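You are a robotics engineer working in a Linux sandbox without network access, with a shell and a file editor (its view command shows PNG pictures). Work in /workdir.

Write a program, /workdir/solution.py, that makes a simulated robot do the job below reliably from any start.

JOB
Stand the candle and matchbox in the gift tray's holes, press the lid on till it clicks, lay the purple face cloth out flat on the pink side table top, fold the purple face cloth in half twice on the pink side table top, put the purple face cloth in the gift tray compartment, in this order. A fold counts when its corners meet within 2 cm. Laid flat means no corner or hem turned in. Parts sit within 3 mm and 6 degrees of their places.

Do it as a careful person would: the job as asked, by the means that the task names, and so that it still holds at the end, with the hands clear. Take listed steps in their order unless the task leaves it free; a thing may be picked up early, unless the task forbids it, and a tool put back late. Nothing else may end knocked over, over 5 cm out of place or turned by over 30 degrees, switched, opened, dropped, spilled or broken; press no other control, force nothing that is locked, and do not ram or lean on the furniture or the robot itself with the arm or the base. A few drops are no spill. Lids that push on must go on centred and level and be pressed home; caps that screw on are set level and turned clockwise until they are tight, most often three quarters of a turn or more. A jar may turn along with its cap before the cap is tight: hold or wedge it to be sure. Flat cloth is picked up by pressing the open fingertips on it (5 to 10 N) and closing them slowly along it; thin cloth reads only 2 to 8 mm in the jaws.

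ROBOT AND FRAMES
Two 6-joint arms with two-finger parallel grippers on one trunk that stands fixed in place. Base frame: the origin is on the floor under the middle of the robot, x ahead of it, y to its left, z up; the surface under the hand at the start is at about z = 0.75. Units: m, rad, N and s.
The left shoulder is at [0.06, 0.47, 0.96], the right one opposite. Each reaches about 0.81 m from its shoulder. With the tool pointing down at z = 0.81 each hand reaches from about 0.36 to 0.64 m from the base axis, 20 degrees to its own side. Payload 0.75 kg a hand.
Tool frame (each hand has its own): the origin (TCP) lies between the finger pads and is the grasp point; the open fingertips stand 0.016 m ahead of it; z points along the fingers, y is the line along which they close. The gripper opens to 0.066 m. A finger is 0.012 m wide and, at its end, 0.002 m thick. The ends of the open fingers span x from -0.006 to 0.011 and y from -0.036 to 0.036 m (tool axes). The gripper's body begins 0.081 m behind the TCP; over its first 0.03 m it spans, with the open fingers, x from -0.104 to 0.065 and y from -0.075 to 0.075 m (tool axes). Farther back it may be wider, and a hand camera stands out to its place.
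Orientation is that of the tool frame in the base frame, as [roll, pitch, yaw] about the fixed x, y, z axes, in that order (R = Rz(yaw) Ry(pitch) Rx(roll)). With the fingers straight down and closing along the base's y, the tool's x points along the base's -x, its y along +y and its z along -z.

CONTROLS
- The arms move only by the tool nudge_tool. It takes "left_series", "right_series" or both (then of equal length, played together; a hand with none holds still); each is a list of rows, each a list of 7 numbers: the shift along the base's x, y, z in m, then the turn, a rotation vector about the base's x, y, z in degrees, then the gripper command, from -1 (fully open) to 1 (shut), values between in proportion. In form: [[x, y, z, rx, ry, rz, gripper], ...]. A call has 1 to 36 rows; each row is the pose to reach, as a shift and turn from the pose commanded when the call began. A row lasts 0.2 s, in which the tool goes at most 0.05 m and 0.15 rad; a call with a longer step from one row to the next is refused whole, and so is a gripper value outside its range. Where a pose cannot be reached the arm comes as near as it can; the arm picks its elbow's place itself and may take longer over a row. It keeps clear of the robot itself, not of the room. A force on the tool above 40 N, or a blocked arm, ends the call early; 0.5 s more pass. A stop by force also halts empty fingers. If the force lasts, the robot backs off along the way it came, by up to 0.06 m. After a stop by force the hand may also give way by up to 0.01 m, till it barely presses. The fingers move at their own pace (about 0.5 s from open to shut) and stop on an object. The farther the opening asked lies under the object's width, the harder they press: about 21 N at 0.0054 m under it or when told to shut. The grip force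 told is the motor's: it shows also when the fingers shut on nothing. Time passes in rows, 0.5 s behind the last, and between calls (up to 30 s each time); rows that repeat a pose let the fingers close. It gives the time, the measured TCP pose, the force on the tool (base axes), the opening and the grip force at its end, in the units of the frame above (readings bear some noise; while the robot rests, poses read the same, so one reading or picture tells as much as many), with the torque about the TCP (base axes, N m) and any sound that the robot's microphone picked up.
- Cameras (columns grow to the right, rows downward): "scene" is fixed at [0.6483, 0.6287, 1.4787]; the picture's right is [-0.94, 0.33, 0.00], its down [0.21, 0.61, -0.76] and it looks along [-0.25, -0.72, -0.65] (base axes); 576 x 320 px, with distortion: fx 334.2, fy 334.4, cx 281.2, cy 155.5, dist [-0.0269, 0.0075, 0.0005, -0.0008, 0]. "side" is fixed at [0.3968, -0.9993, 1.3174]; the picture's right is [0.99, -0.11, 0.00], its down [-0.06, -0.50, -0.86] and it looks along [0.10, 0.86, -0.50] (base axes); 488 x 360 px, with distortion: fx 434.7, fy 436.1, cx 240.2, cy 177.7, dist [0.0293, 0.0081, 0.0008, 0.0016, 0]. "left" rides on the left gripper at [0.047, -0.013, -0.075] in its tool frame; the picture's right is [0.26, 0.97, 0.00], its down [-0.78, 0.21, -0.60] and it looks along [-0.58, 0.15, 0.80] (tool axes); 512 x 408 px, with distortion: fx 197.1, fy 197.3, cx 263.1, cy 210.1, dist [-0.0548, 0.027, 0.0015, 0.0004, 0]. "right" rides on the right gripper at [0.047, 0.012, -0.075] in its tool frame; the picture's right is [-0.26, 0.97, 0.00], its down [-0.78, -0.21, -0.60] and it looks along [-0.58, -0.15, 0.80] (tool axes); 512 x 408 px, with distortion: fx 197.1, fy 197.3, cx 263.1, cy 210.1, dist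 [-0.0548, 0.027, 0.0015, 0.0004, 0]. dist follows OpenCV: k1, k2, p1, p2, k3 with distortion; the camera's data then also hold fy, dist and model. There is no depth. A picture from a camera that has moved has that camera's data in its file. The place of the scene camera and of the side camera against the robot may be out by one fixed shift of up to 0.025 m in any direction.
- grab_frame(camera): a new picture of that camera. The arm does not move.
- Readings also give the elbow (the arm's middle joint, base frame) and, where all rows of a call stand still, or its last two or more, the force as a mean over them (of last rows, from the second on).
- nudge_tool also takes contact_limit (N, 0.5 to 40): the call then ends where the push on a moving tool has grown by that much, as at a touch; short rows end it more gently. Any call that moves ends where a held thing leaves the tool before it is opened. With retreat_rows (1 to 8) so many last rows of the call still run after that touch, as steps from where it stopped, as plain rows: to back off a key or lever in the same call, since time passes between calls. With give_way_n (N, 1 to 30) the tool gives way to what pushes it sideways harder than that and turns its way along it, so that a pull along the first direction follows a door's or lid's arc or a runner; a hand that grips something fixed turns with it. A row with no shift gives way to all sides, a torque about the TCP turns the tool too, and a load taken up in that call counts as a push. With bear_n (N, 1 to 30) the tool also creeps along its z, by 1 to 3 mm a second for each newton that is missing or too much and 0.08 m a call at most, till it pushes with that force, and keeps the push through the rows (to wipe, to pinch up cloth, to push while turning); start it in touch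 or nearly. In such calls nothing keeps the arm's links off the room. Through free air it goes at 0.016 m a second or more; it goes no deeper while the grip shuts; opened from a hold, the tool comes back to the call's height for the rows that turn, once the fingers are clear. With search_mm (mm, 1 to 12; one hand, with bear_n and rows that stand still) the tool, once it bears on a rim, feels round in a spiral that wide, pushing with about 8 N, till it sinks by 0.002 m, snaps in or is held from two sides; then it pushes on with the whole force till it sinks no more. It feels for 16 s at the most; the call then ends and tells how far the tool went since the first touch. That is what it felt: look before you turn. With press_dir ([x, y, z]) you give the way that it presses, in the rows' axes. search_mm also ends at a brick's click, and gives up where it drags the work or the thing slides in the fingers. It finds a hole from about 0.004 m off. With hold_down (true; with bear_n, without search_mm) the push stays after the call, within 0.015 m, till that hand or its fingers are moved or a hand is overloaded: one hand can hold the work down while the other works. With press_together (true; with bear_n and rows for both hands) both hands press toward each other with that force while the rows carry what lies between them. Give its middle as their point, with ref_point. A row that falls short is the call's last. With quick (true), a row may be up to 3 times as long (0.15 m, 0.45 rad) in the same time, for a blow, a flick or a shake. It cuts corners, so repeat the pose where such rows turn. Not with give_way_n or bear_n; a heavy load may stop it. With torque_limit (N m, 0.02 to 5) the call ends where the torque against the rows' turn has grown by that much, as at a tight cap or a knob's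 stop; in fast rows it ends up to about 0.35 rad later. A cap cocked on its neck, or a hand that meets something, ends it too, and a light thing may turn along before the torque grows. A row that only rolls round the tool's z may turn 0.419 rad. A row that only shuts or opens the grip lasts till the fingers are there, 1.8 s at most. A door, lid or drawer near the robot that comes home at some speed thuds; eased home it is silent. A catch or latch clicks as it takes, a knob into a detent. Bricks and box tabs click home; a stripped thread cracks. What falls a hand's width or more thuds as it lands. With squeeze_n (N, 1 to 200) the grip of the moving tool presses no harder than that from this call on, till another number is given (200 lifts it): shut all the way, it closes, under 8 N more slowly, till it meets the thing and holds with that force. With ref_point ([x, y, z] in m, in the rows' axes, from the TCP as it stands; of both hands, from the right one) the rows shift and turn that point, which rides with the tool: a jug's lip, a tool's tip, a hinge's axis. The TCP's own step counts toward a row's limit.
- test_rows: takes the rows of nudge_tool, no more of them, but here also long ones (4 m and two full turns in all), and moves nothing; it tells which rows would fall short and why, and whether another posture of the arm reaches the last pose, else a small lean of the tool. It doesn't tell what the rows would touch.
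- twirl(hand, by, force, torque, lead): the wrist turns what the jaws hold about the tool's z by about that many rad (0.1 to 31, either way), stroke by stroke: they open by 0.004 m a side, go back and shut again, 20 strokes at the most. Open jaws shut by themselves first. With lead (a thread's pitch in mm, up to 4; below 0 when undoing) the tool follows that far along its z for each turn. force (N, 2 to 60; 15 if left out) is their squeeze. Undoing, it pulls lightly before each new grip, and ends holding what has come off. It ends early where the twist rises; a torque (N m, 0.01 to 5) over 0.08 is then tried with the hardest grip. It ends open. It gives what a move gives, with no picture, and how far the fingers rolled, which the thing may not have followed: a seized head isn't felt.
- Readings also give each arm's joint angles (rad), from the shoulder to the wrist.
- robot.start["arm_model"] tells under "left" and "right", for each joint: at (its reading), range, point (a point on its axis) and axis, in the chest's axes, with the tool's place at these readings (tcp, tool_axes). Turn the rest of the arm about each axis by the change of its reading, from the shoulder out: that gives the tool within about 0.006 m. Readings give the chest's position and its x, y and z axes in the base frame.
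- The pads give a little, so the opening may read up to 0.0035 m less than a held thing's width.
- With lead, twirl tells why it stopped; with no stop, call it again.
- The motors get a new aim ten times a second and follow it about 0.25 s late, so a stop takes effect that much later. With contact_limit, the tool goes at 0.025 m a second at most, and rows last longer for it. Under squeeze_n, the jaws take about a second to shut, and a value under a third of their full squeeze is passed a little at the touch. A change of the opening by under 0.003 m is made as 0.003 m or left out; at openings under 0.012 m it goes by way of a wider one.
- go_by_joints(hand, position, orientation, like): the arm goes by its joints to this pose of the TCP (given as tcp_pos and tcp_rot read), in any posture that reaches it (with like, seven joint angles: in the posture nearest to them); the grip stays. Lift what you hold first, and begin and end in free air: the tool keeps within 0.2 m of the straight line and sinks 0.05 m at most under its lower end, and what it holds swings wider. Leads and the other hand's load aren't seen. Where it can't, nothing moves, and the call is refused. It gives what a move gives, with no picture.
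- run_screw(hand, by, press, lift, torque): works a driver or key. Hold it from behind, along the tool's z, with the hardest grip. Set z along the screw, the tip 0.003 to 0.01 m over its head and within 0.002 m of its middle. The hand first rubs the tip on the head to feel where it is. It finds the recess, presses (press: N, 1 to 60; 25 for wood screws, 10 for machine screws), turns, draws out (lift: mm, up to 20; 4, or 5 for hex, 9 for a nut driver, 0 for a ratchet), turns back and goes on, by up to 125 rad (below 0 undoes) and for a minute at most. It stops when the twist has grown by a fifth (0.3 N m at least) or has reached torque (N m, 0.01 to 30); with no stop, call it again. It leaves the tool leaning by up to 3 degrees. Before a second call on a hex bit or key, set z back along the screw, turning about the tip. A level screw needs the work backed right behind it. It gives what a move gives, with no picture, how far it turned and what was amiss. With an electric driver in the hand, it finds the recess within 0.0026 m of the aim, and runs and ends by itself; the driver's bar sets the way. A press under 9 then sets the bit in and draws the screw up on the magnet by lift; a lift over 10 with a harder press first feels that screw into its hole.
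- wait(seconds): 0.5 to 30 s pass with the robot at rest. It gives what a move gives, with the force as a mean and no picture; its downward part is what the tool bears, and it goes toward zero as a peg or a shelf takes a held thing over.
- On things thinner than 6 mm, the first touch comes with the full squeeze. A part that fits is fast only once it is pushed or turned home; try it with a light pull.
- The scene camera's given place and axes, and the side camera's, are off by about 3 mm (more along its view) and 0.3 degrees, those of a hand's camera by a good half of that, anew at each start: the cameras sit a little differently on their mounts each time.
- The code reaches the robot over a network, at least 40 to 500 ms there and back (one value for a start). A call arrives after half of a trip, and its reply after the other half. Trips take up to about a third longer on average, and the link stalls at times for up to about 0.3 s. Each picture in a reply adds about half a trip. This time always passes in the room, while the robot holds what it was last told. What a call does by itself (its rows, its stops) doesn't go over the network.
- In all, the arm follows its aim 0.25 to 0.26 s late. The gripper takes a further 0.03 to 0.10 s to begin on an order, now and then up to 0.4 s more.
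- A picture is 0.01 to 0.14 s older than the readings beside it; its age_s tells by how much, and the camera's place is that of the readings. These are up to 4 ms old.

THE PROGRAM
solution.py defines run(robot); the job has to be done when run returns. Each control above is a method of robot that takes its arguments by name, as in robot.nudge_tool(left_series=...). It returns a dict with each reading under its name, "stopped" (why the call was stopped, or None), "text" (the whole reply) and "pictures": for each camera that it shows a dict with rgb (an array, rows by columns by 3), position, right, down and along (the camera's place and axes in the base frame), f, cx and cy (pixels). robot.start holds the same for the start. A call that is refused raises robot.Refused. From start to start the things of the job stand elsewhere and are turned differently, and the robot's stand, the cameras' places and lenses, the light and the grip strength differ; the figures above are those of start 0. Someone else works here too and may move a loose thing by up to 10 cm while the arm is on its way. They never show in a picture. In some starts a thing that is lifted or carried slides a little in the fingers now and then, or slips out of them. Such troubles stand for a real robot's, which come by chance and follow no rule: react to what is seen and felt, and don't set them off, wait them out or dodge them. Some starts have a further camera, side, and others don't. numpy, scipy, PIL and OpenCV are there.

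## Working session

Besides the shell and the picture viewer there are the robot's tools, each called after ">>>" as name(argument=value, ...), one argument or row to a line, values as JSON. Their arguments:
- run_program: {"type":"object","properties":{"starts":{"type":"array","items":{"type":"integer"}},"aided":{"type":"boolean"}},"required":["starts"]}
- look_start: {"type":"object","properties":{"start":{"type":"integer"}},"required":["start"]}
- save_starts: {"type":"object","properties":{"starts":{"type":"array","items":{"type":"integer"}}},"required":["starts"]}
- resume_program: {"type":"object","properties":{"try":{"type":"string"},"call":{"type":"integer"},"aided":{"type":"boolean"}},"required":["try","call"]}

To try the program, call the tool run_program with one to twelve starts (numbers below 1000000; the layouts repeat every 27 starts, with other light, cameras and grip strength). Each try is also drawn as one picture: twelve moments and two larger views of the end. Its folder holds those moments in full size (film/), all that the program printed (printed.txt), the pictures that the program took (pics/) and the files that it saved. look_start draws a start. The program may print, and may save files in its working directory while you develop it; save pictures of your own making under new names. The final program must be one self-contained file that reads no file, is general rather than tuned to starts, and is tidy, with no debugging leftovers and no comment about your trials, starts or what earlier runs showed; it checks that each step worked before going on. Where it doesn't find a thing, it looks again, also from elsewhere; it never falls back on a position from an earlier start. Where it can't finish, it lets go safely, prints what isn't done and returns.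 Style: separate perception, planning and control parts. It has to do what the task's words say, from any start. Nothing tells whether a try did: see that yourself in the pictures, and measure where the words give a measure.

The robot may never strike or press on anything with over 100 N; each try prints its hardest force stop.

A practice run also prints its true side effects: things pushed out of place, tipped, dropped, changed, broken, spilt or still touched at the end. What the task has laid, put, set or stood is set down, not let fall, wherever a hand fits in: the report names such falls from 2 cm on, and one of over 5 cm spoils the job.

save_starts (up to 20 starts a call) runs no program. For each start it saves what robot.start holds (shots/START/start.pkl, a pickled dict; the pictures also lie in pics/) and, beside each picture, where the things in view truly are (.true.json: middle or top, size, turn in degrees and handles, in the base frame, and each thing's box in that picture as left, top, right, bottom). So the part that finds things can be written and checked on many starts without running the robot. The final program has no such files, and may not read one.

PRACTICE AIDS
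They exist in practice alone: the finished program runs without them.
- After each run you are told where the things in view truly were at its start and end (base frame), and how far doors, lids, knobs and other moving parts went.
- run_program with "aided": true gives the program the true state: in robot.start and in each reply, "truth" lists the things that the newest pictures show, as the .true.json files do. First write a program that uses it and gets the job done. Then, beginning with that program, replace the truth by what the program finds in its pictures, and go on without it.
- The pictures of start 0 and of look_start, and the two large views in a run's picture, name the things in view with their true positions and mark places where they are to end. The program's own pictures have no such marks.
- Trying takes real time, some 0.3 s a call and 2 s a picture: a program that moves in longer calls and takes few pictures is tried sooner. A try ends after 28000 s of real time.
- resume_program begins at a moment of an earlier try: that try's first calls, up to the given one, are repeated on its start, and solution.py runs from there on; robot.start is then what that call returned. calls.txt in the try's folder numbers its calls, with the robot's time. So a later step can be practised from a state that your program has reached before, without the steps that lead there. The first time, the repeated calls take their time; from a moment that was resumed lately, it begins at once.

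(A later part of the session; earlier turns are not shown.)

View /workdir/dev/m.png

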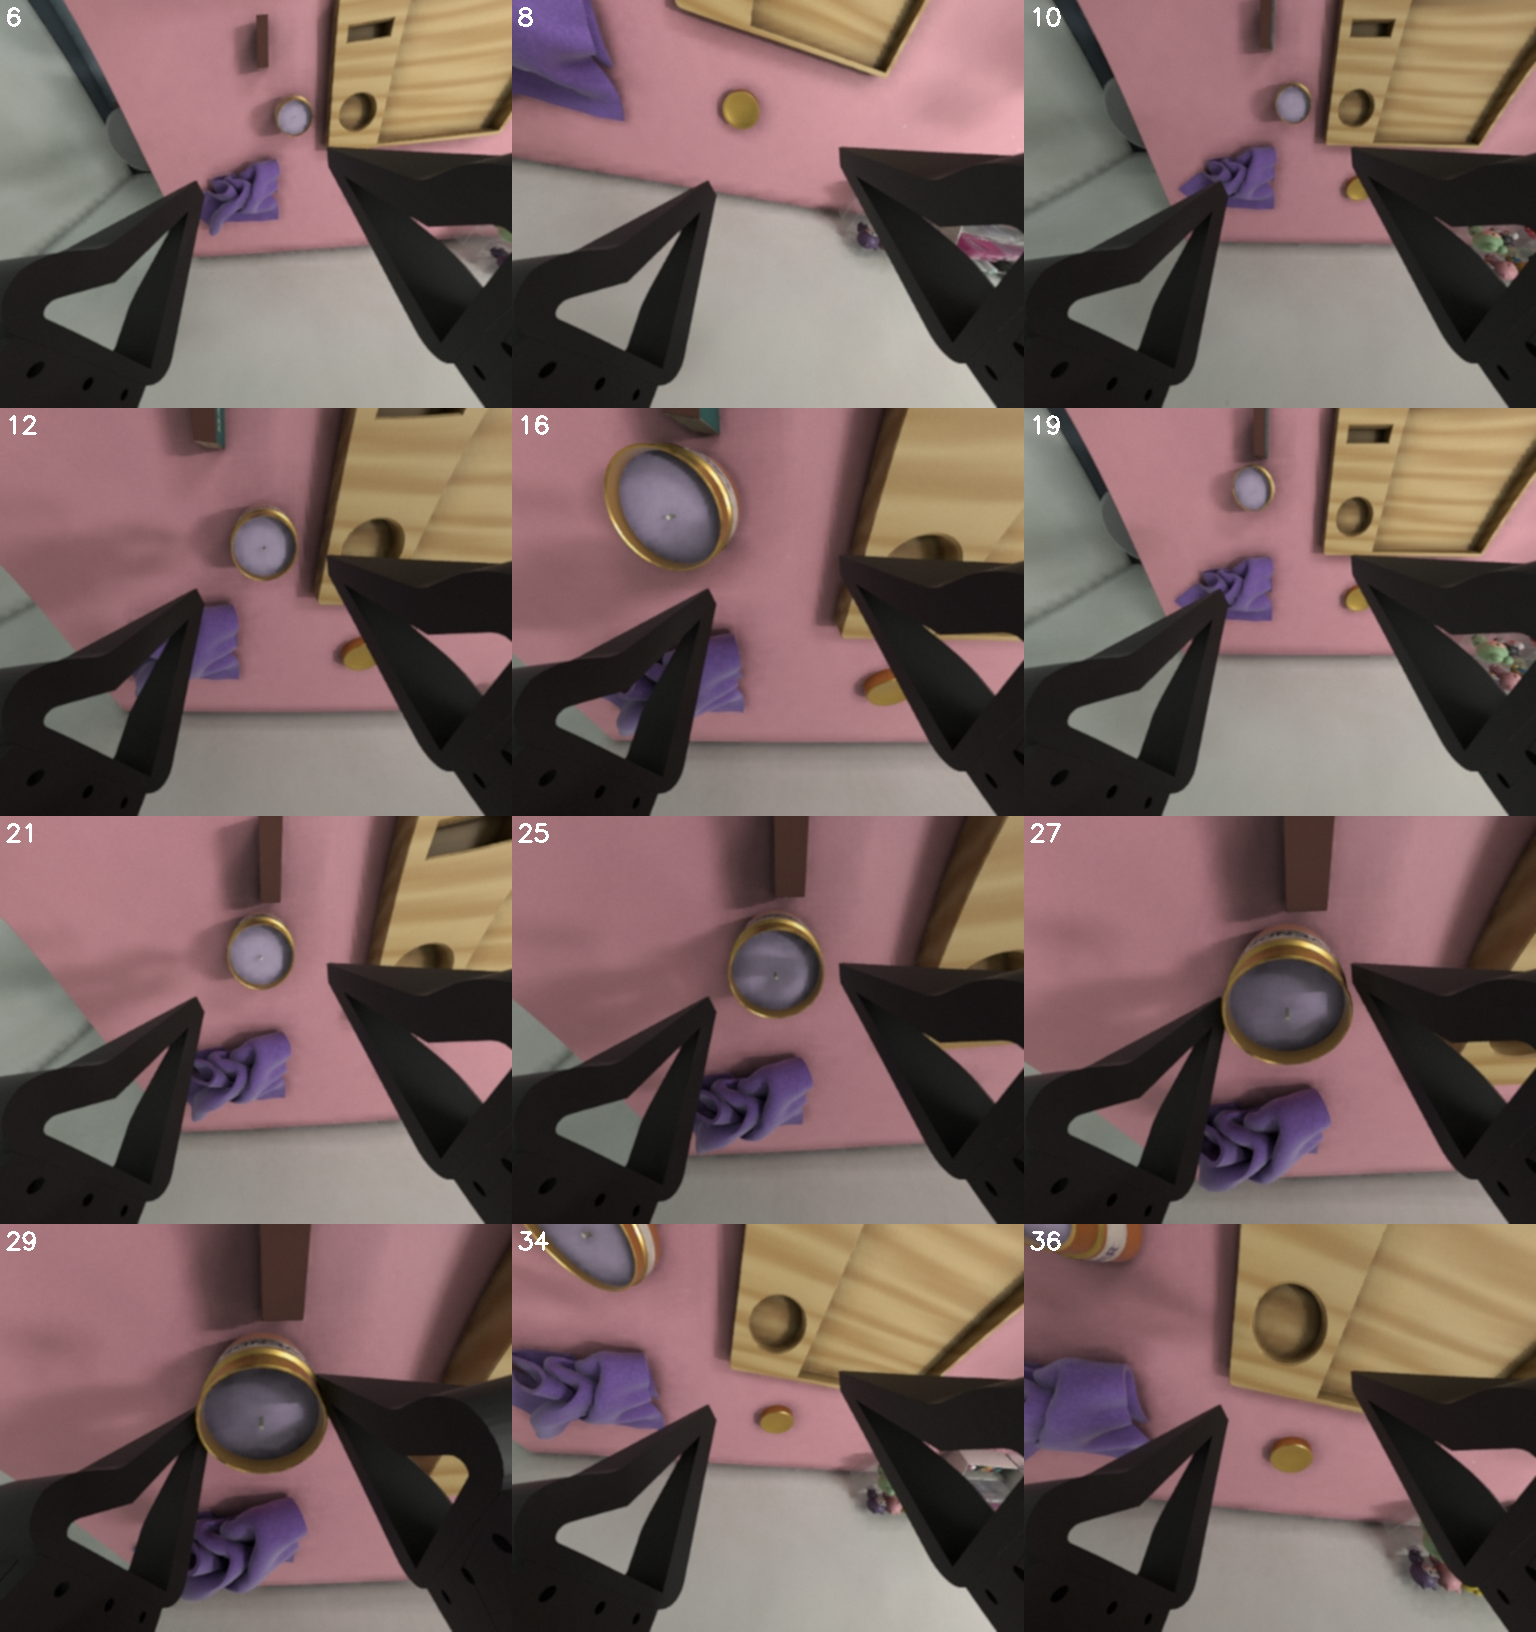

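```bash
cd /workdir; cat dev/harness.py; sed -n 1,140p runs/030_start89/trace.txt | cut -c1-220
```

```text
# ============================ development harness (never in the final file) ============================
import os as _os, pickle as _pk, sys as _sys, time as _tm, traceback as _tb
_TRUTH = {}
_LOGF = None
def note(*a):
    print(*a, file=_LOGF, flush=True)
def truth(word):
    return next((t for n, t in _TRUTH.items() if word in n and 'compartment' not in n), None)
def true_pose(word):
    t = truth(word)
    return frame(turn(UP * np.radians(t['yaw'])), t['centre'])
class _Spy:
    def __init__(s, robot):
        s._r, s.log, s.Refused, s.start, s.n = robot, [], robot.Refused, robot.start, 0
        s._keep('start', {}, robot.start)
    def _keep(s, name, kw, r):
        for t in r.get('truth', []) or []: _TRUTH[t['name']] = t
        r = dict(r)
        r['pictures'] = {c: dict(p, rgb=cv2.imencode('.png', np.ascontiguousarray(p['rgb']))[1]) for c, p in r.get('pictures', {}).items()}
        s.log.append((name, kw, r))
    def __getattr__(s, name):
        f = getattr(s._r, name)
        def call(**kw):
            r = f(**kw); s.n += 1
            s._keep(name, kw, r)
            if name == 'nudge_tool':
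                o = {k: v for k, v in kw.items() if 'series' not in k}
                d = ' | '.join(f"{h[0]} n{len(kw[h+'_series'])} {np.round(np.array(kw[h+'_series'][-1][:3])*1e3,1)} g{kw[h+'_series'][-1][6]:.2f} -> {r[h+'_tcp_pos']} F{r[h+'_wrist_force']} w{r[h+'_width']} {r[h+'_finger_force']}" for h in SIDES if h + '_series' in kw)
                extra = [l for l in r['text'].split('\n') if not l.startswith(('left_', 'right_', 'chest', 't:')) and 'joints allow' not in l]
                note(f"  #{s.n} t{r['t']}", d, o or '', 'STOP ' + r['stopped'] if r['stopped'] else '', ' '.join(extra)[:400])
            else: note(f"  #{s.n} {name}", kw)
            return r
        return call
START = int(_os.getcwd().split('start')[-1].split('_')[0]) if 'start' in _os.getcwd() else -1
_main = run
def run(robot):
    global _LOGF
    _LOGF = open('trace.txt', 'w'); np.set_printoptions(precision=4, suppress=True, linewidth=200)
    spy = _Spy(robot); t0 = _tm.time()
    try:
        _main(spy)
    except Exception:
        note(_tb.format_exc()); print(_tb.format_exc().strip().split(chr(10))[-1])
    finally:
        _pk.dump(spy.log, open('log.pkl', 'wb')); print('calls', spy.n, 'real', round(_tm.time() - t0))
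  #1 t3.4 l n12 [-23.5 -29.8  45. ] g-1.00 -> [0.3325, -0.0327, 0.9943] F[6.0, -11.2, 3.1] w0.066 0.1 | r n12 [74.2  3.5 -5.1] g-1.00 -> [0.3507, -0.3947, 1.0699] F[-3.2, -0.1, -2.3] w0.066 0.1   
  #2 grab_frame {'camera': 'left'}
  #3 grab_frame {'camera': 'right'}
  #4 t7.6 l n12 [ -5.9 392.  -34.4] g-1.00 -> [0.3229, 0.3582, 0.977] F[4.4, -3.5, 0.9] w0.066 0.0   
  #5 t9.1 r n4 [ 23.1 -32.8 -36.7] g-1.00 -> [0.3755, -0.4255, 1.0387] F[0.0, 0.1, 1.8] w0.066 0.0   
  #6 grab_frame {'camera': 'right'}
TRACK candle tray 0.99 ('[1,-0.9,0,0,0,0]', 'est-true', '[0.6,-1.9,0]')
TRACK matchbox tray 0.99 ('[2.4,1,0,0,0,111.1]', 'est-true', '[0.1,-1.1,0.5]')
  #7 t11.9 r n9 [139.5 223.7   0.1] g-1.00 -> [0.5145, -0.2019, 1.0256] F[-7.3, -4.6, -2.7] w0.066 0.0   
  #8 grab_frame {'camera': 'right'}
TRACK lid tray 1.00 ('[0.2,-0.2,0,0,0,0]', 'est-true', '[0.2,-2.8,0]')
  #9 t14.6 r n8 [-124.5 -190.1   20.5] g-1.00 -> [0.3941, -0.3901, 1.0489] F[5.4, 2.1, 1.5] w0.066 0.1   
  #10 grab_frame {'camera': 'right'}
TRACK candle tray 0.68 ('[1.1,-0.3,0,0,0,0]', 'est-true', '[0.5,-2.3,0]')
TRACK matchbox tray 0.68 ('[1.5,-4,0,0,0,32.2]', 'est-true', '[2.7,-2.9,0.5]')
GRASP candle lean 0.00 yaw 15 gap 0.066 room 0.030
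  #11 t17.0 r n7 [   3.5   12.3 -175. ] g-1.00 -> [0.3945, -0.3841, 0.8831] F[0.2, 0.1, 1.8] w0.066 0.0   
  #12 grab_frame {'camera': 'right'}
TRACK candle tray 0.97 ('[-0.2,0.1,0,0,0,0]', 'est-true', '[0.4,-1.4,0]')
  #13 t18.6 r n3 [  3.6   1.3 -56. ] g-1.00 -> [0.3972, -0.384, 0.8275] F[0.9, -0.4, 1.9] w0.066 0.0   
  #14 t19.5 r n1 [8.9 4.2 3.5] g-1.00 -> [0.4026, -0.3808, 0.8275] F[-2.4, -0.2, 0.6] w0.066 0.0   
  #15 t20.4 r n1 [-9.8 -4.   4.3] g-1.00 -> [0.396, -0.381, 0.8275] F[4.2, 1.4, -1.9] w0.066 0.1   
SETTLED [2.4,-0.9,-0.6,-3.2,-7.9,-5.2]
SETTLED [2.4,-0.9,-0.6,-3.2,-7.9,-5.2]
  #16 grab_frame {'camera': 'right'}
TRACK candle tray 1.00 None
  #17 t22.4 r n5 [ 7.4  0.1 74.5] g-1.00 -> [0.4002, -0.3804, 0.8984] F[-0.7, 0.0, -2.6] w0.066 0.0   
R nopick candle 17
  #18 t24.2 r n6 [ -8.5  -7.4 142.7] g-1.00 -> [0.3973, -0.3848, 1.0389] F[0.6, 0.3, -3.3] w0.066 0.1   
  #19 grab_frame {'camera': 'right'}
TRACK candle tray 0.79 ('[-0.5,0.1,0,0,0,0]', 'est-true', '[0.4,-0.7,0]')
TRACK matchbox tray 0.79 ('[5.2,-0.4,0,0,0,86.6]', 'est-true', '[9.6,-0.3,0.5]')
GRASP candle lean 0.00 yaw 8 gap 0.066 room 0.022
  #20 t26.7 r n7 [ -34.4  -47.3 -169.3] g-1.00 -> [0.3633, -0.4314, 0.8822] F[0.1, 1.2, 1.8] w0.066 0.1   
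  #21 grab_frame {'camera': 'right'}
TRACK candle tray 1.00 ('[0.8,-0.9,0,0,0,0]', 'est-true', '[1.6,-1.6,0]')
  #22 t28.2 r n3 [  3.8  -1.1 -54. ] g-1.00 -> [0.365, -0.4331, 0.8286] F[0.4, 0.5, 2.4] w0.066 0.0   
  #23 t29.1 r n1 [8.4 2.6 3.1] g-1.00 -> [0.3696, -0.4329, 0.8282] F[-3.5, -0.6, -0.3] w0.066 0.1   
  #24 t30.0 r n1 [-4.4  0.1  3.9] g-1.00 -> [0.3684, -0.4329, 0.8297] F[3.0, 0.7, -0.9] w0.066 0.0   
SETTLED [-0.8,0.4,-1.8,-2.4,7.4,-0.2]
SETTLED [-0.8,0.4,-1.8,-2.4,7.4,-0.2]
  #25 grab_frame {'camera': 'right'}
TRACK candle tray 1.00 ('[-0.2,0.1,0.1,0,0,0]', 'est-true', '[1.6,-1.5,0.1]')
SETTLED [-0.2,1.2,-1.3,-0.5,7.8,-1]
  #26 t31.4 r n2 [ -4.5   1.7 -44.1] g-1.00 -> [0.3662, -0.4316, 0.7942] F[1.2, -1.3, 1.5] w0.066 0.1   
SETTLED [1.4,0.3,-1.1,4.1,-4.2,2.6]
  #27 grab_frame {'camera': 'right'}
TRACK candle tray 1.00 ('[0.6,0.2,0,0,0,0]', 'est-true', '[2,-1.4,0.1]')
SETTLED [1.6,0.6,0.3,4.4,-3.7,-0.7]
  #28 t33.1 r n3 [0. 0. 0.] g1.00 -> [0.3657, -0.4316, 0.7932] F[-0.3, -1.4, 2.8] w0.0551 21.0   
  #29 grab_frame {'camera': 'right'}
TRACK candle tray 1.00 ('[-0.3,-0.8,0,0,0,0]', 'est-true', '[1.6,-1.3,0.2]')
  #30 t35.8 r n12 [ 40.8 153.   35.7] g1.00 -> [0.377, -0.4025, 0.8429] F[0.4, -0.1, 1.3] w0.0 16.6  STOP stopped in row 5 (right hand): the held thing left the tool; the commanded pose is now the measured one stopped in
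  #31 t37.6 r n3 [0. 0. 0.] g-1.00 -> [0.3768, -0.4022, 0.8428] F[0.5, 0.9, 0.2] w0.066 0.0   
  #32 t39.3 r n5 [ 4.5 -2.9 76.6] g-1.00 -> [0.3801, -0.4046, 0.9132] F[0.1, 0.6, -3.8] w0.066 0.1   
  #33 t41.1 r n6 [ -1.4 109.7   3.1] g-1.00 -> [0.3827, -0.2995, 0.9178] F[3.2, 2.2, -1.2] w0.066 0.0   
  #34 grab_frame {'camera': 'right'}
TRACK candle tray 1.00 None
  #35 t42.9 r n4 [ 39.8  21.7 -47.9] g-1.00 -> [0.4205, -0.2805, 0.8698] F[-4.2, -2.5, 0.5] w0.066 0.2   
  #36 grab_frame {'camera': 'right'}
TRACK candle tray 1.00 None
R candle NOT 36 [-35,-135,26] 0
  #37 t45.5 r n8 [ -59.1 -159.2  181.4] g-1.00 -> [0.361, -0.4306, 1.0483] F[0.4, 0.2, -2.3] w0.066 0.1   
  #38 grab_frame {'camera': 'right'}
TRACK candle tray 0.94 ('[1.1,-0.5,0,0,0,0]', 'est-true', '[1.3,-1.5,0]')
TRACK matchbox tray 0.94 ('[2.2,1.9,0,0,0,107.2]', 'est-true', '[1.1,-0.7,0.5]')
GRASP candle lean 0.00 yaw 11 gap 0.066 room 0.041
  #39 t48.0 r n7 [   7.    17.8 -178.6] g-1.00 -> [0.3715, -0.4163, 0.8797] F[0.5, -0.7, 2.2] w0.066 0.0   
  #40 grab_frame {'camera': 'right'}
TRACK candle tray 1.00 ('[0.5,-0.2,0,0,0,0]', 'est-true', '[2.2,-1.5,0]')
  #41 t49.5 r n3 [  0.1   0.1 -51.5] g-1.00 -> [0.371, -0.4156, 0.8316] F[0.7, 0.1, 2.1] w0.066 0.0   
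  #42 t50.4 r n1 [9.1 1.8 0.3] g-1.00 -> [0.3736, -0.4149, 0.8281] F[-3.2, -0.6, 0.6] w0.066 0.0   
SETTLED [-1.2,-0.4,-0.1,2.5,-1.4,0.6]
SETTLED [-1.2,-0.4,-0.1,2.5,-1.4,0.6]
  #43 grab_frame {'camera': 'right'}
TRACK candle tray 1.00 ('[-0.3,0.1,0.1,0,0,0]', 'est-true', '[1.9,-1.4,0.1]')
SETTLED [-1.9,-0.5,0.2,4.3,0.3,0.2]
  #44 t51.8 r n2 [-10.4  -2.4 -38.3] g-1.00 -> [0.3689, -0.4148, 0.7931] F[-0.1, 1.6, 1.8] w0.066 0.1   
SETTLED [3,0.5,0.3,-4,-2.8,-0.5]
  #45 grab_frame {'camera': 'right'}
TRACK candle tray 1.00 ('[0.2,0,0,0,0,0]', 'est-true', '[2.2,-1.4,0.1]')
  #46 t52.9 r n1 [9.2 3.2 4.5] g-1.00 -> [0.3731, -0.4141, 0.7934] F[-3.5, -1.4, 0.5] w0.066 0.1   
SETTLED [-1.1,-0.2,0,-4.8,-0.6,1]
  #47 t54.4 r n3 [0. 0. 0.] g1.00 -> [0.3734, -0.4142, 0.7934] F[-4.0, -0.5, 0.3] w0.0551 21.7   
  #48 grab_frame {'camera': 'right'}
TRACK candle tray 1.00 ('[0.2,-0.6,0,0,0,0]', 'est-true', '[1.4,-1,0.2]')
  #49 t57.9 r n12 [ 30.2 134.4  32.4] g1.00 -> [0.4059, -0.2948, 0.8396] F[-0.4, -0.6, 0.1] w0.0 16.5  STOP stopped in row 11 (right hand): the held thing left the tool; the commanded pose is now the measured one stopped
  #50 t59.8 r n3 [0. 0. 0.] g-1.00 -> [0.4059, -0.2947, 0.8397] F[0.2, 0.1, -0.2] w0.066 0.0   
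  #51 t61.4 r n5 [ 3.4  0.5 77.4] g-1.00 -> [0.408, -0.2938, 0.909] F[0.8, 0.8, -2.3] w0.066 0.0   
  #52 t63.1 r n5 [-29.   -3.1   6.2] g-1.00 -> [0.3827, -0.2995, 0.9219] F[4.8, 1.8, -1.1] w0.066 0.1   
  #53 grab_frame {'camera': 'right'}
TRACK candle tray 0.87 None
  #54 t64.8 r n4 [ 40.5  20.7 -52.2] g-1.00 -> [0.4201, -0.2798, 0.8698] F[-3.6, -2.7, 0.8] w0.066 0.0   
  #55 grab_frame {'camera': 'right'}
TRACK candle tray 0.78 None
R candle NOT 55 [-17,-69,36] 37
  #56 t67.4 r n8 [ -53.6 -142.4  180.6] g-1.00 -> [0.3678, -0.4169, 1.0468] F[0.3, 0.7, -2.1] w0.066 0.1   
  #57 grab_frame {'camera': 'right'}
TRACK candle tray 1.00 None
TRACK matchbox tray 1.00 ('[2.5,0.8,0,0,0,95.7]', 'est-true', '[1.6,0,0.5]')
  #58 t69.1 r n3 [ 15.7  -5.2 -13.8] g-1.00 -> [0.382, -0.4231, 1.0378] F[-4.0, 0.1, -1.7] w0.066 0.0   
  #59 grab_frame {'camera': 'right'}
TRACK candle tray 0.81 None
TRACK matchbox tray 0.81 ('[0.2,1.5,0,0,0,107.6]', 'est-true', '[0.1,-0.8,0.5]')
  #60 t71.9 r n9 [136.3 215.1  -3.2] g-1.00 -> [0.5235, -0.2101, 1.0323] F[-8.2, -5.2, -3.3] w0.066 0.1   
  #61 grab_frame {'camera': 'right'}
TRACK lid tray 1.00 ('[0.3,-0.2,0,0,0,0]', 'est-true', '[0.1,-1.7,0]')
  #62 t74.7 r n9 [  45.9 -274.     8. ] g-1.00 -> [0.5686, -0.4808, 1.0382] F[-4.0, 0.4, -1.6] w0.066 0.0   
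  #63 grab_frame {'camera': 'right'}
TRACK lid tray 1.00 ('[1.2,-0.4,0,0,0,0]', 'est-true', '[-0.4,3.4,0]')
  #64 t78.2 r n12 [-184.   321.6    3.4] g-1.00 -> [0.3841, -0.1629, 1.0445] F[-4.1, -4.2, -2.6] w0.066 0.0   
  #65 grab_frame {'camera': 'right'}
TRACK lid tray 0.92 ('[-0.3,-0.1,0,0,0,0]', 'est-true', '[2.3,-0.8,0]')
TRACK candle tray 0.92 None
  #66 t81.9 r n13 [ -56.3 -401.1   -1.2] g-1.00 -> [0.3232, -0.5606, 1.0459] F[-2.9, 2.1, -1.3] w0.066 0.0   
  #67 grab_frame {'camera': 'right'}
TRACK lid tray 0.61 ('[1.4,1.6,0,0,0,0]', 'est-true', '[1.5,1.6,0]')
  #68 t86.1 r n16 [104.6 539.2 -22.2] g-1.00 -> [0.4328, -0.0218, 1.0186] F[-6.6, -7.6, -3.6] w0.066 0.1   
  #69 grab_frame {'camera': 'right'}
  #70 t88.7 l n8 [ 21.3  -4.4 -13.9] g-1.00 -> [0.3383, 0.3549, 0.9601] F[-3.8, 1.2, -1.2] w0.066 0.0 | r n8 [-102.9 -194.6  -47.4] g-1.00 -> [0.3283, -0.2158, 0.9743] F[2.4, 4.0, 0.5] w0.066 0.2   
```

```bash
cd /workdir; for d in runs/*_start*; do [ -f $d/trace.txt ] || continue; n=$(grep -c "held thing left" $d/trace.txt); g=$(grep -c "^GRASP" $d/trace.txt); [ $g -gt 0 ] && echo "${d#runs/} grasps $g $(awk '/^GRASP/{p=$2} /^FLAT|^R FLAT|^SURVEY/{p="cloth"} /held thing left/{printf "%s%s ", p, $1}' $d/trace.txt) slips: $(grep -c 'SLIP' $d/trace.txt)"; done
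```

```text
022_start1 grasps 6  slips: 0
022_start22 grasps 6  slips: 0
022_start9 grasps 6  slips: 0
023_start1 grasps 1  slips: 0
023_start18 grasps 1  slips: 0
023_start22 grasps 1  slips: 0
023_start9 grasps 1  slips: 0
024_start1 grasps 3  slips: 0
024_start18 grasps 4  slips: 0
024_start22 grasps 1  slips: 0
024_start9 grasps 3  slips: 0
025_start10 grasps 3  slips: 0
025_start18 grasps 3 cloth#152  slips: 2
025_start2 grasps 3  slips: 0
025_start22 grasps 4  slips: 0
030_start79 grasps 3  slips: 0
030_start80 grasps 4  slips: 2
030_start81 grasps 3  slips: 0
030_start82 grasps 3 cloth#263  slips: 2
030_start83 grasps 4  slips: 0
030_start84 grasps 8  slips: 3
030_start85 grasps 4  slips: 0
030_start86 grasps 3  slips: 0
030_start87 grasps 4  slips: 1
030_start88 grasps 3  slips: 1
030_start89 grasps 3 candle#30 candle#49  slips: 0
030_start90 grasps 3  slips: 0
```

```bash
cd /workdir; cat dev/src/24_cloth.py; cat dev/src/44_cloth_plan.py
```

```text
def cloth_points(view, world):
    """Points all over the cloth, as far as a view shows it, at the height of a heap."""
    for blob in blobs(shrunk(view.purple & view.table & ~view.hidden, 1), 250):
        points = view.ground(np.argwhere(blob)[:, ::-1], 0.01)
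        cells = np.unique(np.round(points[~world.is_cluttered(points), :2] / 0.008), axis=0)
        if len(cells) > 60:
            return at_height(0.008 * cells, 0.025)
    return np.zeros((0, 3))


@dataclass
class Corner:
    """A corner of the cloth's outline, with the straight runs that leave it."""

    point: np.ndarray
    runs: np.ndarray
    doubt: float

    @property
    def inward(self):
        return unit(unit(self.runs).sum(axis=0))


def layer_heights(layers):
    """The heights between which the edges of a stack of cloth lie."""
    return np.unique([CLOTH_THICKNESS, 0.006 * layers - 0.002])


class Outline:
    """The cloth as seen from above, put together from views."""

    CELL = 0.001

    def __init__(self, views, near, heights=(CLOTH_THICKNESS,), reach=0.33):
        self.origin = np.asarray(near)[:2] - reach
        span = np.arange(0, 2 * reach, self.CELL)
        grid = self.origin + np.stack(np.meshgrid(span, span), axis=-1)
        cover, self.light = np.full((2,) + grid.shape[:2], 2.0)
        for view, height in product(views, heights):
            uv = view.project(at_height(grid, height))
            seen = sample(view.hidden | shrunk(view.dark & ~view.purple & view.table, 2), uv, outside=1) == 0
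            cover = np.where(seen, np.minimum(cover, sample(view.purple, uv)), cover)
            self.light = np.where(seen, sample(view.colour[2], uv), self.light)
        found = blobs(grown(shrunk((cover > 0.5) & (cover < 2), 1), 1), 400)
        self.area, self.corners, self.whole = 0.0, [], False
        self.points, self.cut = np.zeros((0, 2)), np.zeros(0, bool)
        if not found:
            return
        contour = max(cv2.findContours(np.uint8(found[0]), cv2.RETR_EXTERNAL, cv2.CHAIN_APPROX_NONE)[0], key=len)
        self.area = cv2.contourArea(contour) * self.CELL ** 2
        ring = np.r_[contour[:, 0], contour[:1, 0]].astype(float)
        way = np.r_[0, np.cumsum(np.linalg.norm(np.diff(ring, axis=0), axis=1))]
        ring = np.transpose([np.interp(np.arange(0, way[-1]), way, values) for values in ring.T])
        self.cut = sample(grown(cover == 2, 4), ring, outside=1) > 0
        self.whole = self.cut.mean() < 0.02
        self.points = self.origin + self.CELL * gaussian_filter1d(ring, 1.0, axis=0, mode="wrap")
        self.middle = self.origin + self.CELL * np.argwhere(found[0]).mean(axis=0)[::-1]
        self.corners = sorted(self._find_corners(), key=lambda corner: corner.doubt)

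    def corner_near(self, point, within):
        near = [corner for corner in self.corners if np.linalg.norm(corner.point - point) < within]
        return min(near, key=lambda corner: np.linalg.norm(corner.point - point), default=None)

    def edge_points(self, spacing=30):
        """Evenly spaced points of the outline, as blunt corners."""
        for index in range(0, len(self.points), spacing):
            along = self.points[(index + 15) % len(self.points)] - self.points[index - 15]
            inward = -left_of(along)
            if not self.cut[index] and np.linalg.norm(along) > 0.025:
                yield Corner(self.points[index], 0.01 * (inward + np.outer([1, -1], unit(along))), None)

    def edge_shift(self, ends, way):
        """How far along a way the outline's edge now lies from the line between two points."""
        along = (self.points - ends[0]) @ (ends[1] - ends[0]) / np.sum((ends[1] - ends[0]) ** 2)
        across = (self.points - ends[0] - np.outer(along, ends[1] - ends[0])) @ way
        close = (np.abs(along - 0.5) < 0.42) & (np.abs(across) < 0.03) & ~self.cut
        return np.median(across[close]) if close.sum() > 20 else 0.0

    def box(self):
        """Corners of the rectangle that the outline's straight parts lie on, counter-clockwise."""
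        corners = cv2.boxPoints(cv2.minAreaRect(np.float32(self.points))).astype(float)
        corners = corners[np.argsort(np.arctan2(*(corners - corners.mean(axis=0)).T[::-1]))]
        for _ in range(2):
            lines = []
            for a, b in zip(corners, np.roll(corners, -1, axis=0)):
                along, across = (self.points - a) @ (b - a) / np.sum((b - a) ** 2), (self.points - a) @ left_of(b - a)
                close = (np.abs(along - 0.5) < 0.42) & (across < 0.03)
                slope, offset = np.polyfit(along[close], across[close], 1) if close.sum() > 20 else (0, 0)
                lines.append((a + offset * left_of(b - a), b - a + slope * left_of(b - a)))
            corners = np.array([crossing(*lines[k - 1], *lines[k]) for k in range(4)])
        return corners

    def misfit(self, corners):
        """The greatest distance between the outline and a polygon, either way."""
        polygon = np.concatenate([np.linspace(a, b, 100) for a, b in zip(corners, np.roll(corners, -1, axis=0))])
        distances = np.linalg.norm(polygon[:, None] - self.points[::2], axis=2)
        return max(distances.min(axis=0).max(), distances.min(axis=1).max())

    def _find_corners(self):
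        ahead, behind = (unit(np.roll(self.points, step, axis=0) - self.points) for step in (-16, 16))
        convex = ahead[:, 0] * behind[:, 1] < ahead[:, 1] * behind[:, 0]
        sharpness = np.where(convex, np.sum(ahead * behind, axis=1), -1)
        peaks = (sharpness > -0.65) & (sharpness == maximum_filter1d(sharpness, 25, mode="wrap"))
        for index in np.flatnonzero(peaks):
            points, cut = np.roll(self.points, -index, axis=0), np.roll(self.cut, -index)
            if not cut[np.arange(-15, 15)].any():
                yield self._corner(points, cut)

    def _corner(self, points, cut):
        """The corner at the first point of an outline, and how much it differs from a cloth's own."""
        lines, bends = [], []
        for side in (points, points[::-1]):
            middle = side[6:34].mean(axis=0)
            _, spread, axes = np.linalg.svd(side[6:34] - middle)
            lines.append((middle, axes[0] * np.sign(axes[0] @ (middle - points[0]))))
            bends.append(spread[1] / np.sqrt(28))
        (first, along), (second, other) = lines
        point = crossing(first, along, second, other)
        blunt = np.linalg.norm(points - point, axis=1).min()
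        point = point if blunt < 0.006 else points[0]
        runs = []
        for side, (middle, direction) in zip((points, points[::-1]), lines):
            offsets = side[6:300] - point
            astray = np.abs(offsets @ left_of(direction)) > 0.003 + 0.12 * (offsets @ direction)
            runs.append(direction * max(0.01, offsets[np.argmax(np.r_[astray[1:], True])] @ direction))
        inside = point + np.mgrid[0.006:0.04:0.002, 0.006:0.04:0.002].reshape(2, -1).T @ [along, other]
        shading = np.std(sample(self.light, (inside - self.origin) / self.CELL))
        skew = abs(np.arcsin(along @ other))
        doubt = skew / 0.2 + blunt / 0.003 + sum(bends) / 0.001 + shading / 0.08
        return Corner(point, np.array(runs), doubt)


def layer_ends(views, point):
    """Where the layers of a folded cloth end near a point, from its left profile in low views along several bearings."""
    reach, heights = np.arange(0.03, -0.045, -0.0005), np.arange(-0.012, 0.052, 0.0005)
    outwards, profiles = [left_of(point - view.pose[:2, 3]) for view in views], []
    for view, outward in zip(views, outwards):
        uv = view.project(at_height(point + reach[:, None] * outward) + heights[:, None, None] * UP)
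        redness, blueness = (sample(channel, uv) for channel in view.colour[:2])
        found = blobs(grown(shrunk((blueness > 0.12) & (blueness > redness - 0.04), 1), 1), 100)
        if not found:
            return np.zeros((0, 2))
        profiles.append(np.where(found[0].any(axis=1), reach[found[0].argmax(axis=1)], -0.06))
    profile, rows = gaussian_filter1d(np.mean(profiles, axis=0), 1.0), []
    for sign in (1, -1):
        slanted = profile + sign * heights
        peaks = (slanted == maximum_filter1d(slanted, 9)) & (profile > profile.max() - 0.032)
        rows += list(np.flatnonzero(peaks[4:-4]) + 4 - 3 * sign)
    return point + np.linalg.lstsq(outwards, maximum_filter1d(profiles, 5, axis=1)[:, rows], rcond=None)[0].T
@dataclass
class Pinch:
    """A way to pick up cloth: the inner finger presses on spot, and the outer one comes along inward."""

    side: str
    corner: Corner
    spot: np.ndarray
    inward: np.ndarray
    gap: float
    pose: np.ndarray


class ClothWork:
    """Brings the cloth over to the free part of the table, flattens it, folds it and packs it."""

    GAP, DEPTH, MARGIN = 0.048, 0.036, 0.011
    MOST_LEAN = 0.64
    HANG, BESIDE = 0.32, 0.07

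    # How much farther than onto its mirror image a fold is taken, along and to the left of its way:
    # cloth slips back as it is let go, and the outer layers run short round the second crease.
    FIRST_ALLOWANCE = np.array([[0.006, 0.008], [0.011, 0.001]])
    SECOND_ALLOWANCE = np.array([0.0145, 0.004])

    def __init__(self, hands):
        self.hands, self.world = hands, hands.world
        self.chance = np.random.default_rng(0)
        self.near = self.stack = None

    @property
    def origin(self):
        wall = carry(invert(self.world.table) @ self.world.tray, np.c_[rectangle(TRAY_HALF), np.zeros(4)])
        return np.array([-TABLE_HALF[0], wall[:, 1].max()])

    def place(self, depth, across):
        """A point of the plan by its distances from the table's near edge and from the tray."""
        return carry(self.world.table, np.r_[self.origin + [depth, across], 0])[:2]

    def measure(self, points):
        """The reverse of place."""
        return carry(invert(self.world.table), at_height(points))[..., :2] - self.origin

    def in_order(self, corners):
        """Counter-clockwise corners, beginning with the near right one."""
        return np.roll(corners, -np.argmin(self.measure(corners).sum(axis=1)), axis=0)

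    # ---- Looking

    def find(self):
        """Look for the cloth from one place after another."""
        spots = [("right", spot) for spot in lookouts(self.world)] + [("left", at_height(self.place(0.15, 0.2)))]
        for side, spot in [("scene", None)] + spots:
            if side in SIDES:
                view = self.view_from_above(side, spot)
            else:
                view = View(self.hands.picture(side))
                view.table = view.region(self.world.table_outline())
            points = cloth_points(view, self.world)
            if len(points):
                self.near = points[:, :2].mean(axis=0)
                yield
        raise Unfinished("the cloth was not found")

    def view_from_above(self, side, spot):
        hands, other = self.hands, SIDES[side == "left"]
        hands.gap[side] = FULL_OPENING
        hands.travel({side: hands.viewpoint(side, at_height(spot), 0.42), other: hands.rest(other)})
        return hands.look(side)

    def survey(self, layers=1):
        """The cloth's outline, from as many views as it takes."""
        hands, heights = self.hands, layer_heights(layers) + (layers > 1) * self.world.floor(self.near)
        side = "left" if self.measure(self.near)[1] > -0.05 else "right"
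        views = [self.view_from_above(side, self.near)]
        outline = Outline(views, self.near, heights)
        while outline.area and not outline.whole and len(views) < 3:
            views.append(hands.look_at(side, at_height(outline.points[outline.cut].mean(axis=0)), 0.36))
            outline = Outline(views, outline.middle, heights)
        if outline.area:
            self.near = outline.middle
        return outline

    def corner_near(self, side, point, within):
        """The corner that a hand's camera shows near a point, or None."""
        return Outline([self.hands.look(side)], point, reach=0.07).corner_near(point, within)

    def views_from_side(self, point, angles):
        """The left hand's views of a point from low over the table, along several bearings."""
        hands, world, views = self.hands, self.world, []
        rotations = [leaning(upright(angle), 1.2, angle) for angle in angles]
        poses = [frame(rotation, at_height(point - 0.165 * heading(angle), 0.037) - rotation @ world.mount["left"][:3, 3])
                 for rotation, angle in zip(rotations, angles)]
        before = world.tool("left"), world.angles["left"]
        if hands.swing("left", shifted(poses[0], UP * 0.12), np.array([0.5, 0.5, 2.2, 0, -0.9, 0])):
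            for pose in poses:
                hands.follow({"left": [pose]}, 0.025)
                views.append(world.hand_view("left", hands.picture("left")))
            hands.shift(["left"], UP * 0.12)
        hands.swing("left", *before)
        return views

    # ---- Picking up and letting go

    def plan_pinch(self, side, corner, wanted=None, gap=GAP):
        """The pinch at a corner that the hand can make with its jaws closing nearest to a direction."""
        first, second = unit(corner.runs)
        wanted = corner.inward if wanted is None else wanted
        options = [(share, unit(first + share * (second - first))) for share in np.linspace(0, 1, 9)]
        for share, inward in sorted(options, key=lambda option: -option[1] @ wanted):
            aside = unit(corner.inward - (corner.inward @ inward) * inward) * abs(2 * share - 1)
            spot = corner.point + self.DEPTH * inward + self.MARGIN * aside
            pinch = self.pinch_at(side, corner, spot, inward, gap)
            if pinch:
                return pinch
        return None

    def pinch_at(self, side, corner, spot, inward, gap, step=0.0):
        """A pinch that the hand can make, or None. The inner finger stands higher than the outer by step."""
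        middle = spot - inward * gap / 2
        azimuth = self.world.linkage[side].azimuth(middle)
        yaw = azimuth + wrap(bearing(inward) + np.pi / 2 - azimuth, np.pi)
        floors = {self.world.floor(spot - way * inward) for way in np.arange(-0.006, gap + 0.006, 0.003)}
        if self.measure(spot)[0] < 0.008 or len(floors) > 1:
            return None
        for lean in sorted(np.arange(-0.4, self.MOST_LEAN + 0.01, 0.04), key=abs):
            rotation = leaning(leaning(upright(yaw), lean, yaw), np.arcsin(step / gap), bearing(inward))
            pose = tip_pose(at_height(middle, self.world.floor(spot) + 0.003 + step / 2), rotation)
            shut = shifted(pose, np.r_[spot - middle, 0.02])
            if (self.hands.reaches(side, pose) and self.hands.reaches(side, shut)
                    and self.world.is_free(np.r_[hand_points(pose, gap), hand_points(shut, 0)])):
                return Pinch(side, corner, spot, inward, gap, pose)
        return None

    def hover(self, pinches, height=0.1):
        hands = self.hands
        hands.gap.update({pinch.side: pinch.gap for pinch in pinches})
< truncated lines 286-390 >
...                heading(bearing(hem) + share * swing) * (span - share * max(0.01, span - 0.2)), height,
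                                   {side: first[side] + share * (yaws[side] - first[side]) for side in SIDES})
                 for share, height in ((0.05, 0.08), (0.3, 0.2), (0.6, 0.28), (1, self.HANG))]
        if self.carry_both(steps):
            span = self.stretch()
            far = np.clip(PLATFORM[0] + 0.33 - self.place(0, 0)[0], 0.268, 0.305)
            way = [(-0.015, 0.31), (-0.015, 0.13), (0.1, 0.04), (far - 0.03, 0.025), (far, 0.016)]
            steps = [self.holding_both(self.place(depth, self.BESIDE + span / 2), span * across, height, yaws)
                     for depth, height in way]
        if all(map(self.hands.holds, SIDES)) and self.carry_both(steps):
            self.near = self.place(0.16, self.BESIDE + span / 2)
            return self.let_go(SIDES, self.place(0.01, 0) - self.place(0, 0))
        self.recover()

    def recover(self):
        """Lay the cloth down after a hand has lost it."""
        holders = [side for side in SIDES if self.hands.holds(side)][:1]
        empty = [side for side in SIDES if side not in holders]
        self.hands.grip(empty, 0.045)
        self.hands.travel({side: self.hands.rest(side) for side in empty}, 0.2)
        for side in holders:
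            self.lay_by_corner(side)

    def rate_pair(self, a, b):
        """How likely it is that holding two points of the outline leads to a flat cloth."""
        length, way = np.linalg.norm(b.point - a.point), unit(b.point - a.point)
        trust = [0.0 if corner.doubt is None else 0.15 + 0.85 / (1 + (corner.doubt / 4.5) ** 4) for corner in (a, b)]
        runs = [min(1, max(corner.runs @ toward * (unit(corner.runs) @ toward > 0.97)) / length)
                for corner, toward in ((a, way), (b, -way))]
        is_hem = np.exp(-((length - CLOTH_SIDE) / 0.018) ** 2) * min(trust) * (0.5 + sum(runs))
        return 2 * is_hem + np.dot(trust, 1 + 0.7 * np.square(runs)) + 10 * min(length, 0.24) - 2.5 * (length > 0.29)

    def choose_pair(self, outline, luck):
        """Pinches for both hands at the most promising two points, or None."""
        points = outline.corners + list(outline.edge_points())
        pairs = [(self.rate_pair(a, b) + 0.3 * unit(b.point - a.point)[1] + luck * self.chance.normal(), i, j)
                 for i, a in enumerate(points) for j, b in enumerate(points)
                 if np.linalg.norm(b.point - a.point) > 0.14 and b.point[1] > a.point[1] - 0.03]
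        plan = cache(lambda side, index: self.plan_pinch(side, points[index]))
        for _, i, j in sorted(pairs, reverse=True):
            pinches = [plan("right", i), plan("left", j)]
            if all(pinches) and np.linalg.norm(pinches[0].spot - pinches[1].spot) > 0.12:
                poses = {pinch.side: shifted(pinch.pose, np.r_[pinch.inward * pinch.gap / 2, 0]) for pinch in pinches}
                if distance_between(poses, self.GAP) > 0.045:
                    return pinches
        return None

    def pinch_anywhere(self, outline):
        """A pinch at some point of the outline, or failing that inside it."""
        points = list(outline.edge_points())
        for index in self.chance.permutation(len(points)):
            point = points[index]
            for depth, side in product((self.DEPTH, 0.07), SIDES):
                pinch = self.pinch_at(side, point, point.point + depth * point.inward, point.inward, self.GAP)
                if pinch:
                    return pinch
        raise Unfinished("the cloth is out of reach")

    def flat_corners(self, outline):
        """The cloth's corners if it lies flat, from the near right one counter-clockwise, or None."""
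        if not outline.whole:
            return None
        corners = outline.box()
        sides = np.linalg.norm(corners - np.roll(corners, 1, axis=0), axis=1)
        if sides.min() < CLOTH_SIDE - 0.011 or outline.misfit(corners) > 0.009:
            return None
        return self.in_order(corners)

    def flatten(self):
        """Work the cloth until it lies flat where it can be folded. Returns its corners."""
        stale, search = 0, self.find()
        for _ in range(30):
            outline = self.near is not None and self.survey()
            if not outline or outline.area < 0.004:
                next(search)
                continue
            corners = self.flat_corners(outline)
            if corners is not None and self.has_room(corners):
                return corners
            stale += 1
            pair = self.choose_pair(outline, 0.1 * stale) if stale < 5 else None
            if pair:
                if self.pick_up_corners(pair):
                    self.spread()
                continue
            stale = 0
            singles = [self.plan_pinch(side, corner) for corner in outline.corners for side in SIDES]
            single = min(filter(None, singles), key=lambda pinch: pinch.corner.doubt + self.chance.normal(), default=None)
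            single = single or self.pinch_anywhere(outline)
            if self.pick_up_corners([single]):
                self.lay_by_corner(single.side)
        raise Unfinished("the cloth does not lie flat")

    # ---- Folding

    def has_room(self, corners):
        """Whether the hands can make both folds where the cloth lies."""
        depth, across = self.measure(corners).T
        return depth.max() < 0.333 and across[:2] @ [0.25, 0.75] > 0.036 and self.fold_pinches(corners) is not None

    def fold_pinches(self, corners):
        """Pinches for the two near corners, closing along the sides, or None."""
        pinches = []
        for side, (near, far, other) in (("right", corners[[0, 1, 3]]), ("left", corners[[3, 2, 0]])):
            pinches.append(self.plan_pinch(side, Corner(near, np.array([other - near, far - near]), 0.0), far - near))
        return pinches if all(pinches) else None

    def laying(self, side, tip, rotation, way, gap):
        """A pose with the fingertips at tip, from which one finger is free to open along a way to a gap."""
        spare = np.r_[gap / 2 * way, 0.01]
        for lean in np.arange(0, 0.6, 0.04):
            pose = self.hands.posture(side, tip, leaning(rotation, lean, bearing(self.world.table[:, 0])), spare)
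            if self.world.is_free(hand_points(shifted(pose, spare - 0.02 * UP), gap)):
                break
        return pose

    def arc(self, pinches, ends, way, gap, steps):
        """Carry pinched cloth through shares of the way to its ends, at given heights. The jaws end up mirrored."""
        paths = {}
        for pinch, end in zip(pinches, ends):
            spin = 2 * wrap(bearing(way) - bearing(pinch.inward))
            paths[pinch.side] = [self.laying(pinch.side, at_height(pinch.spot + share * (end - pinch.spot), height),
                                             turn(UP * share * spin) @ pinch.pose[:3, :3], way, gap)
                                 for share, height in steps]
        self.hands.follow(paths, 0.02)
        return {side: path[-1] for side, path in paths.items()}

    def release(self, sides, way, gap):
        """Pin the cloth with one finger of each hand while the other opens along a way, and lift the hands."""
        hands = self.hands
        hands.press(sides, 4, 1.2)
        jaws = {side: self.world.tool(side)[:3, 1] for side in sides}
        hands.slide_jaws({side: -np.sign(axis[:2] @ way) * axis for side, axis in jaws.items()}, gap, 4)
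        hands.shift(sides, UP * 0.07)

    def fold_over(self, pinches, ends, way, height, gap, aim_anew):
        """Fold pinched cloth over, and aim anew when it is nearly there."""
        sides = [pinch.side for pinch in pinches]
        self.arc(pinches, ends, way, gap, [(0.12, 0.06), (0.45, 0.105), (0.72, 0.075), (0.86, height + 0.028)])
        if not all(map(self.hands.holds, sides)):
            return self.recover()
        self.hands.settle(self.arc(pinches, aim_anew(), way, gap, [(0.96, height + 0.012), (1, height)]), 0.002, 2)
        self.release(sides, way, gap)

    def first_fold(self, corners):
        """Lay the near hem on the far one."""
        pinches = self.fold_pinches(corners)
        self.hover(pinches)
        pinches = [self.look_closely(pinch) for pinch in pinches]
        self.close_on(pinches, lies_flat=True)
        if not self.lift(pinches):
            return
        way = unit(corners[1] + corners[2] - corners[0] - corners[3])
        offsets = np.array([pinch.spot - pinch.corner.point for pinch in pinches])
        offsets += self.FIRST_ALLOWANCE @ [way, left_of(way)] - 2 * np.outer(offsets @ way, way)

        def aim_anew():
            seen = [self.corner_near(pinch.side, far, 0.03) for pinch, far in zip(pinches, corners[1:3])]
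            return [corner.point if corner else far for corner, far in zip(seen, corners[1:3])] + offsets

        self.near = corners.mean(axis=0) + way * CLOTH_SIDE / 4
        self.fold_over(pinches, corners[1:3] + offsets, way, 0.018, 0.052, aim_anew)

    def second_fold(self, corners):
        """Lay the strip's right end on its left one, so that the crease faces the tray."""
        way = unit(corners[3] - corners[0])
        start = corners[0] - left_of(way) * CLOTH_SIDE / 4
        pinches = (self.pinch_at("left", None, start + 0.042 * way, way, gap, 0.005) for gap in (0.056, 0.048))
        pinch = next(filter(None, pinches), None)
        if not pinch:
            return
        self.hover([pinch])

        def end_shift(ends):
            view = self.hands.look("left")
            return way * Outline([view], ends.mean(axis=0), layer_heights(2), 0.1).edge_shift(ends, way)

        start = start + end_shift(corners[:2])
        self.close_on([pinch])
        if not self.lift([pinch]):
            return
        offset = pinch.spot - start
        end = (corners[3] - left_of(way) * CLOTH_SIDE / 4 + offset - 2 * (offset @ way) * way
               + self.SECOND_ALLOWANCE @ [way, left_of(way)])
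        # With the leading finger a little lower, it smooths the end down as the jaws open.
        pinch.pose = frame(leaning(pinch.pose[:3, :3], -0.125, bearing(way)), pinch.pose[:3, 3])
        self.near = corners.mean(axis=0) + way * CLOTH_SIDE / 4
        self.fold_over([pinch], [end], way, 0.026, 0.058, lambda: [end + end_shift(corners[2:])])

    def folded_corners(self, layers):
        """The corners of the cloth's outline if that fits a neat stack of so many layers, else None."""
        outline = self.survey(layers)
        if not outline.whole:
            return None
        corners = self.in_order(outline.box())
        sides = np.linalg.norm(corners - np.roll(corners, -1, axis=0), axis=1)
        expected = np.tile([0.137, 0.273 if layers == 2 else 0.137], 2)
        return corners if np.abs(sides - expected).max() < 0.02 and outline.misfit(corners) < 0.025 else None

    def slide(self, side, corners, goal):
        """Draw the folded cloth to a place and square to the tray, under open fingers. Returns its corners or None."""
        hands, middle = self.hands, corners.mean(axis=0)
        spin = wrap(bearing(self.world.tray[:, 0]) - bearing(corners[1] + corners[2] - corners[0] - corners[3]), np.pi / 2)
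        pose = self.laying(side, at_height(middle, self.world.floor(middle) + 0.016),
                           upright(self.world.linkage[side].azimuth(middle)), unit(goal - middle), 0.058)
        self.hover([Pinch(side, None, middle, None, FULL_OPENING, pose)], 0.04)
        hands.touch({side: pose}, 3)
        hands.drag(side, np.r_[goal - middle, 0, UP * spin], 3)
        hands.shift([side], UP * 0.07)
        self.near = goal
        return self.folded_corners(4)

    def corners_meet(self, within):
        """Whether the stack's four loose corners are seen to lie together, where a hand can look at them."""
        self.stack = self.slide("left", self.stack, self.place(0.222, 0.118))
        if self.stack is None:
            return False
        views = self.views_from_side(self.stack[2], np.radians([-22, -45, -68]) + bearing(self.world.table[:, 0]))
        if not views:
            print("The folded corners could be checked from above only.")
            return True
        ends = layer_ends(views, self.stack[2])
        return len(ends) > 1 and np.linalg.norm(ends[:, None] - ends, axis=2).max() < within

    def fold(self):
        """Lay the cloth out and fold it twice, beginning again if a fold turns out badly."""
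        for within in (0.012, 0.012, 0.013, 0.013, 0.014, 0.015, 0.016, 0.017, 0.018, 0.02):
            self.first_fold(self.flatten())
            strip = self.folded_corners(2)
            if strip is not None:
                self.second_fold(strip)
                self.stack = self.folded_corners(4)
                if self.stack is not None and self.corners_meet(within):
                    return
        raise Unfinished("the folds did not come out neatly")

    # ---- Packing

    def pack(self, corners, choosy):
        """Pinch all layers at their crease, and draw them over the tray's wall into the compartment.

        If choosy, a pinch is given up when its thickness shows that it has missed a layer or bunched them.
        """
        hands, middle = self.hands, corners.mean(axis=0)
        way = unit(corners[2] + corners[3] - corners[0] - corners[1])
        pinch = self.pinch_at("right", None, corners[:2].mean(axis=0) + 0.052 * way, way, FULL_OPENING, 0.012)
        if not pinch:
            return
        self.hover([pinch])
        hands.look("right")
        self.close_on([pinch])
        if choosy and not 0.0117 < self.world.opening["right"] < 0.0152:
            return self.release(["right"], -way, 0.058)
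        if self.lift([pinch]):
            self.near = self.world.in_tray(COMPARTMENT)[:2]
            goal = self.near + pinch.spot - middle
            steps = [(pinch.spot - 0.02 * way, 0.06), (goal + 0.05 * way, 0.06), (goal, 0.035)]
            hands.follow({"right": [hands.posture("right", at_height(*step), pinch.pose[:3, :3]) for step in steps]}, 0.015)
            self.release(["right"], -way, 0.058)

    def stow(self):
        """Bring the folded cloth into the compartment."""
        for attempt in range(8):
            goal = self.world.in_tray(COMPARTMENT)[:2]
            if self.world.floor(self.stack.mean(axis=0)) == TRAY_FLOOR:
                self.stack = self.slide("right", self.stack, goal)
            else:
                self.stack = self.slide("left", self.stack, self.place(self.measure(goal)[0], 0.118))
                if self.stack is not None:
                    self.pack(self.stack, attempt < 3)
                    self.stack = self.folded_corners(4)
            if self.stack is None:
                self.fold()
            elif all(self.world.floor(corner) == TRAY_FLOOR for corner in self.stack):
                return
        raise Unfinished("the cloth is not in the compartment")
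```

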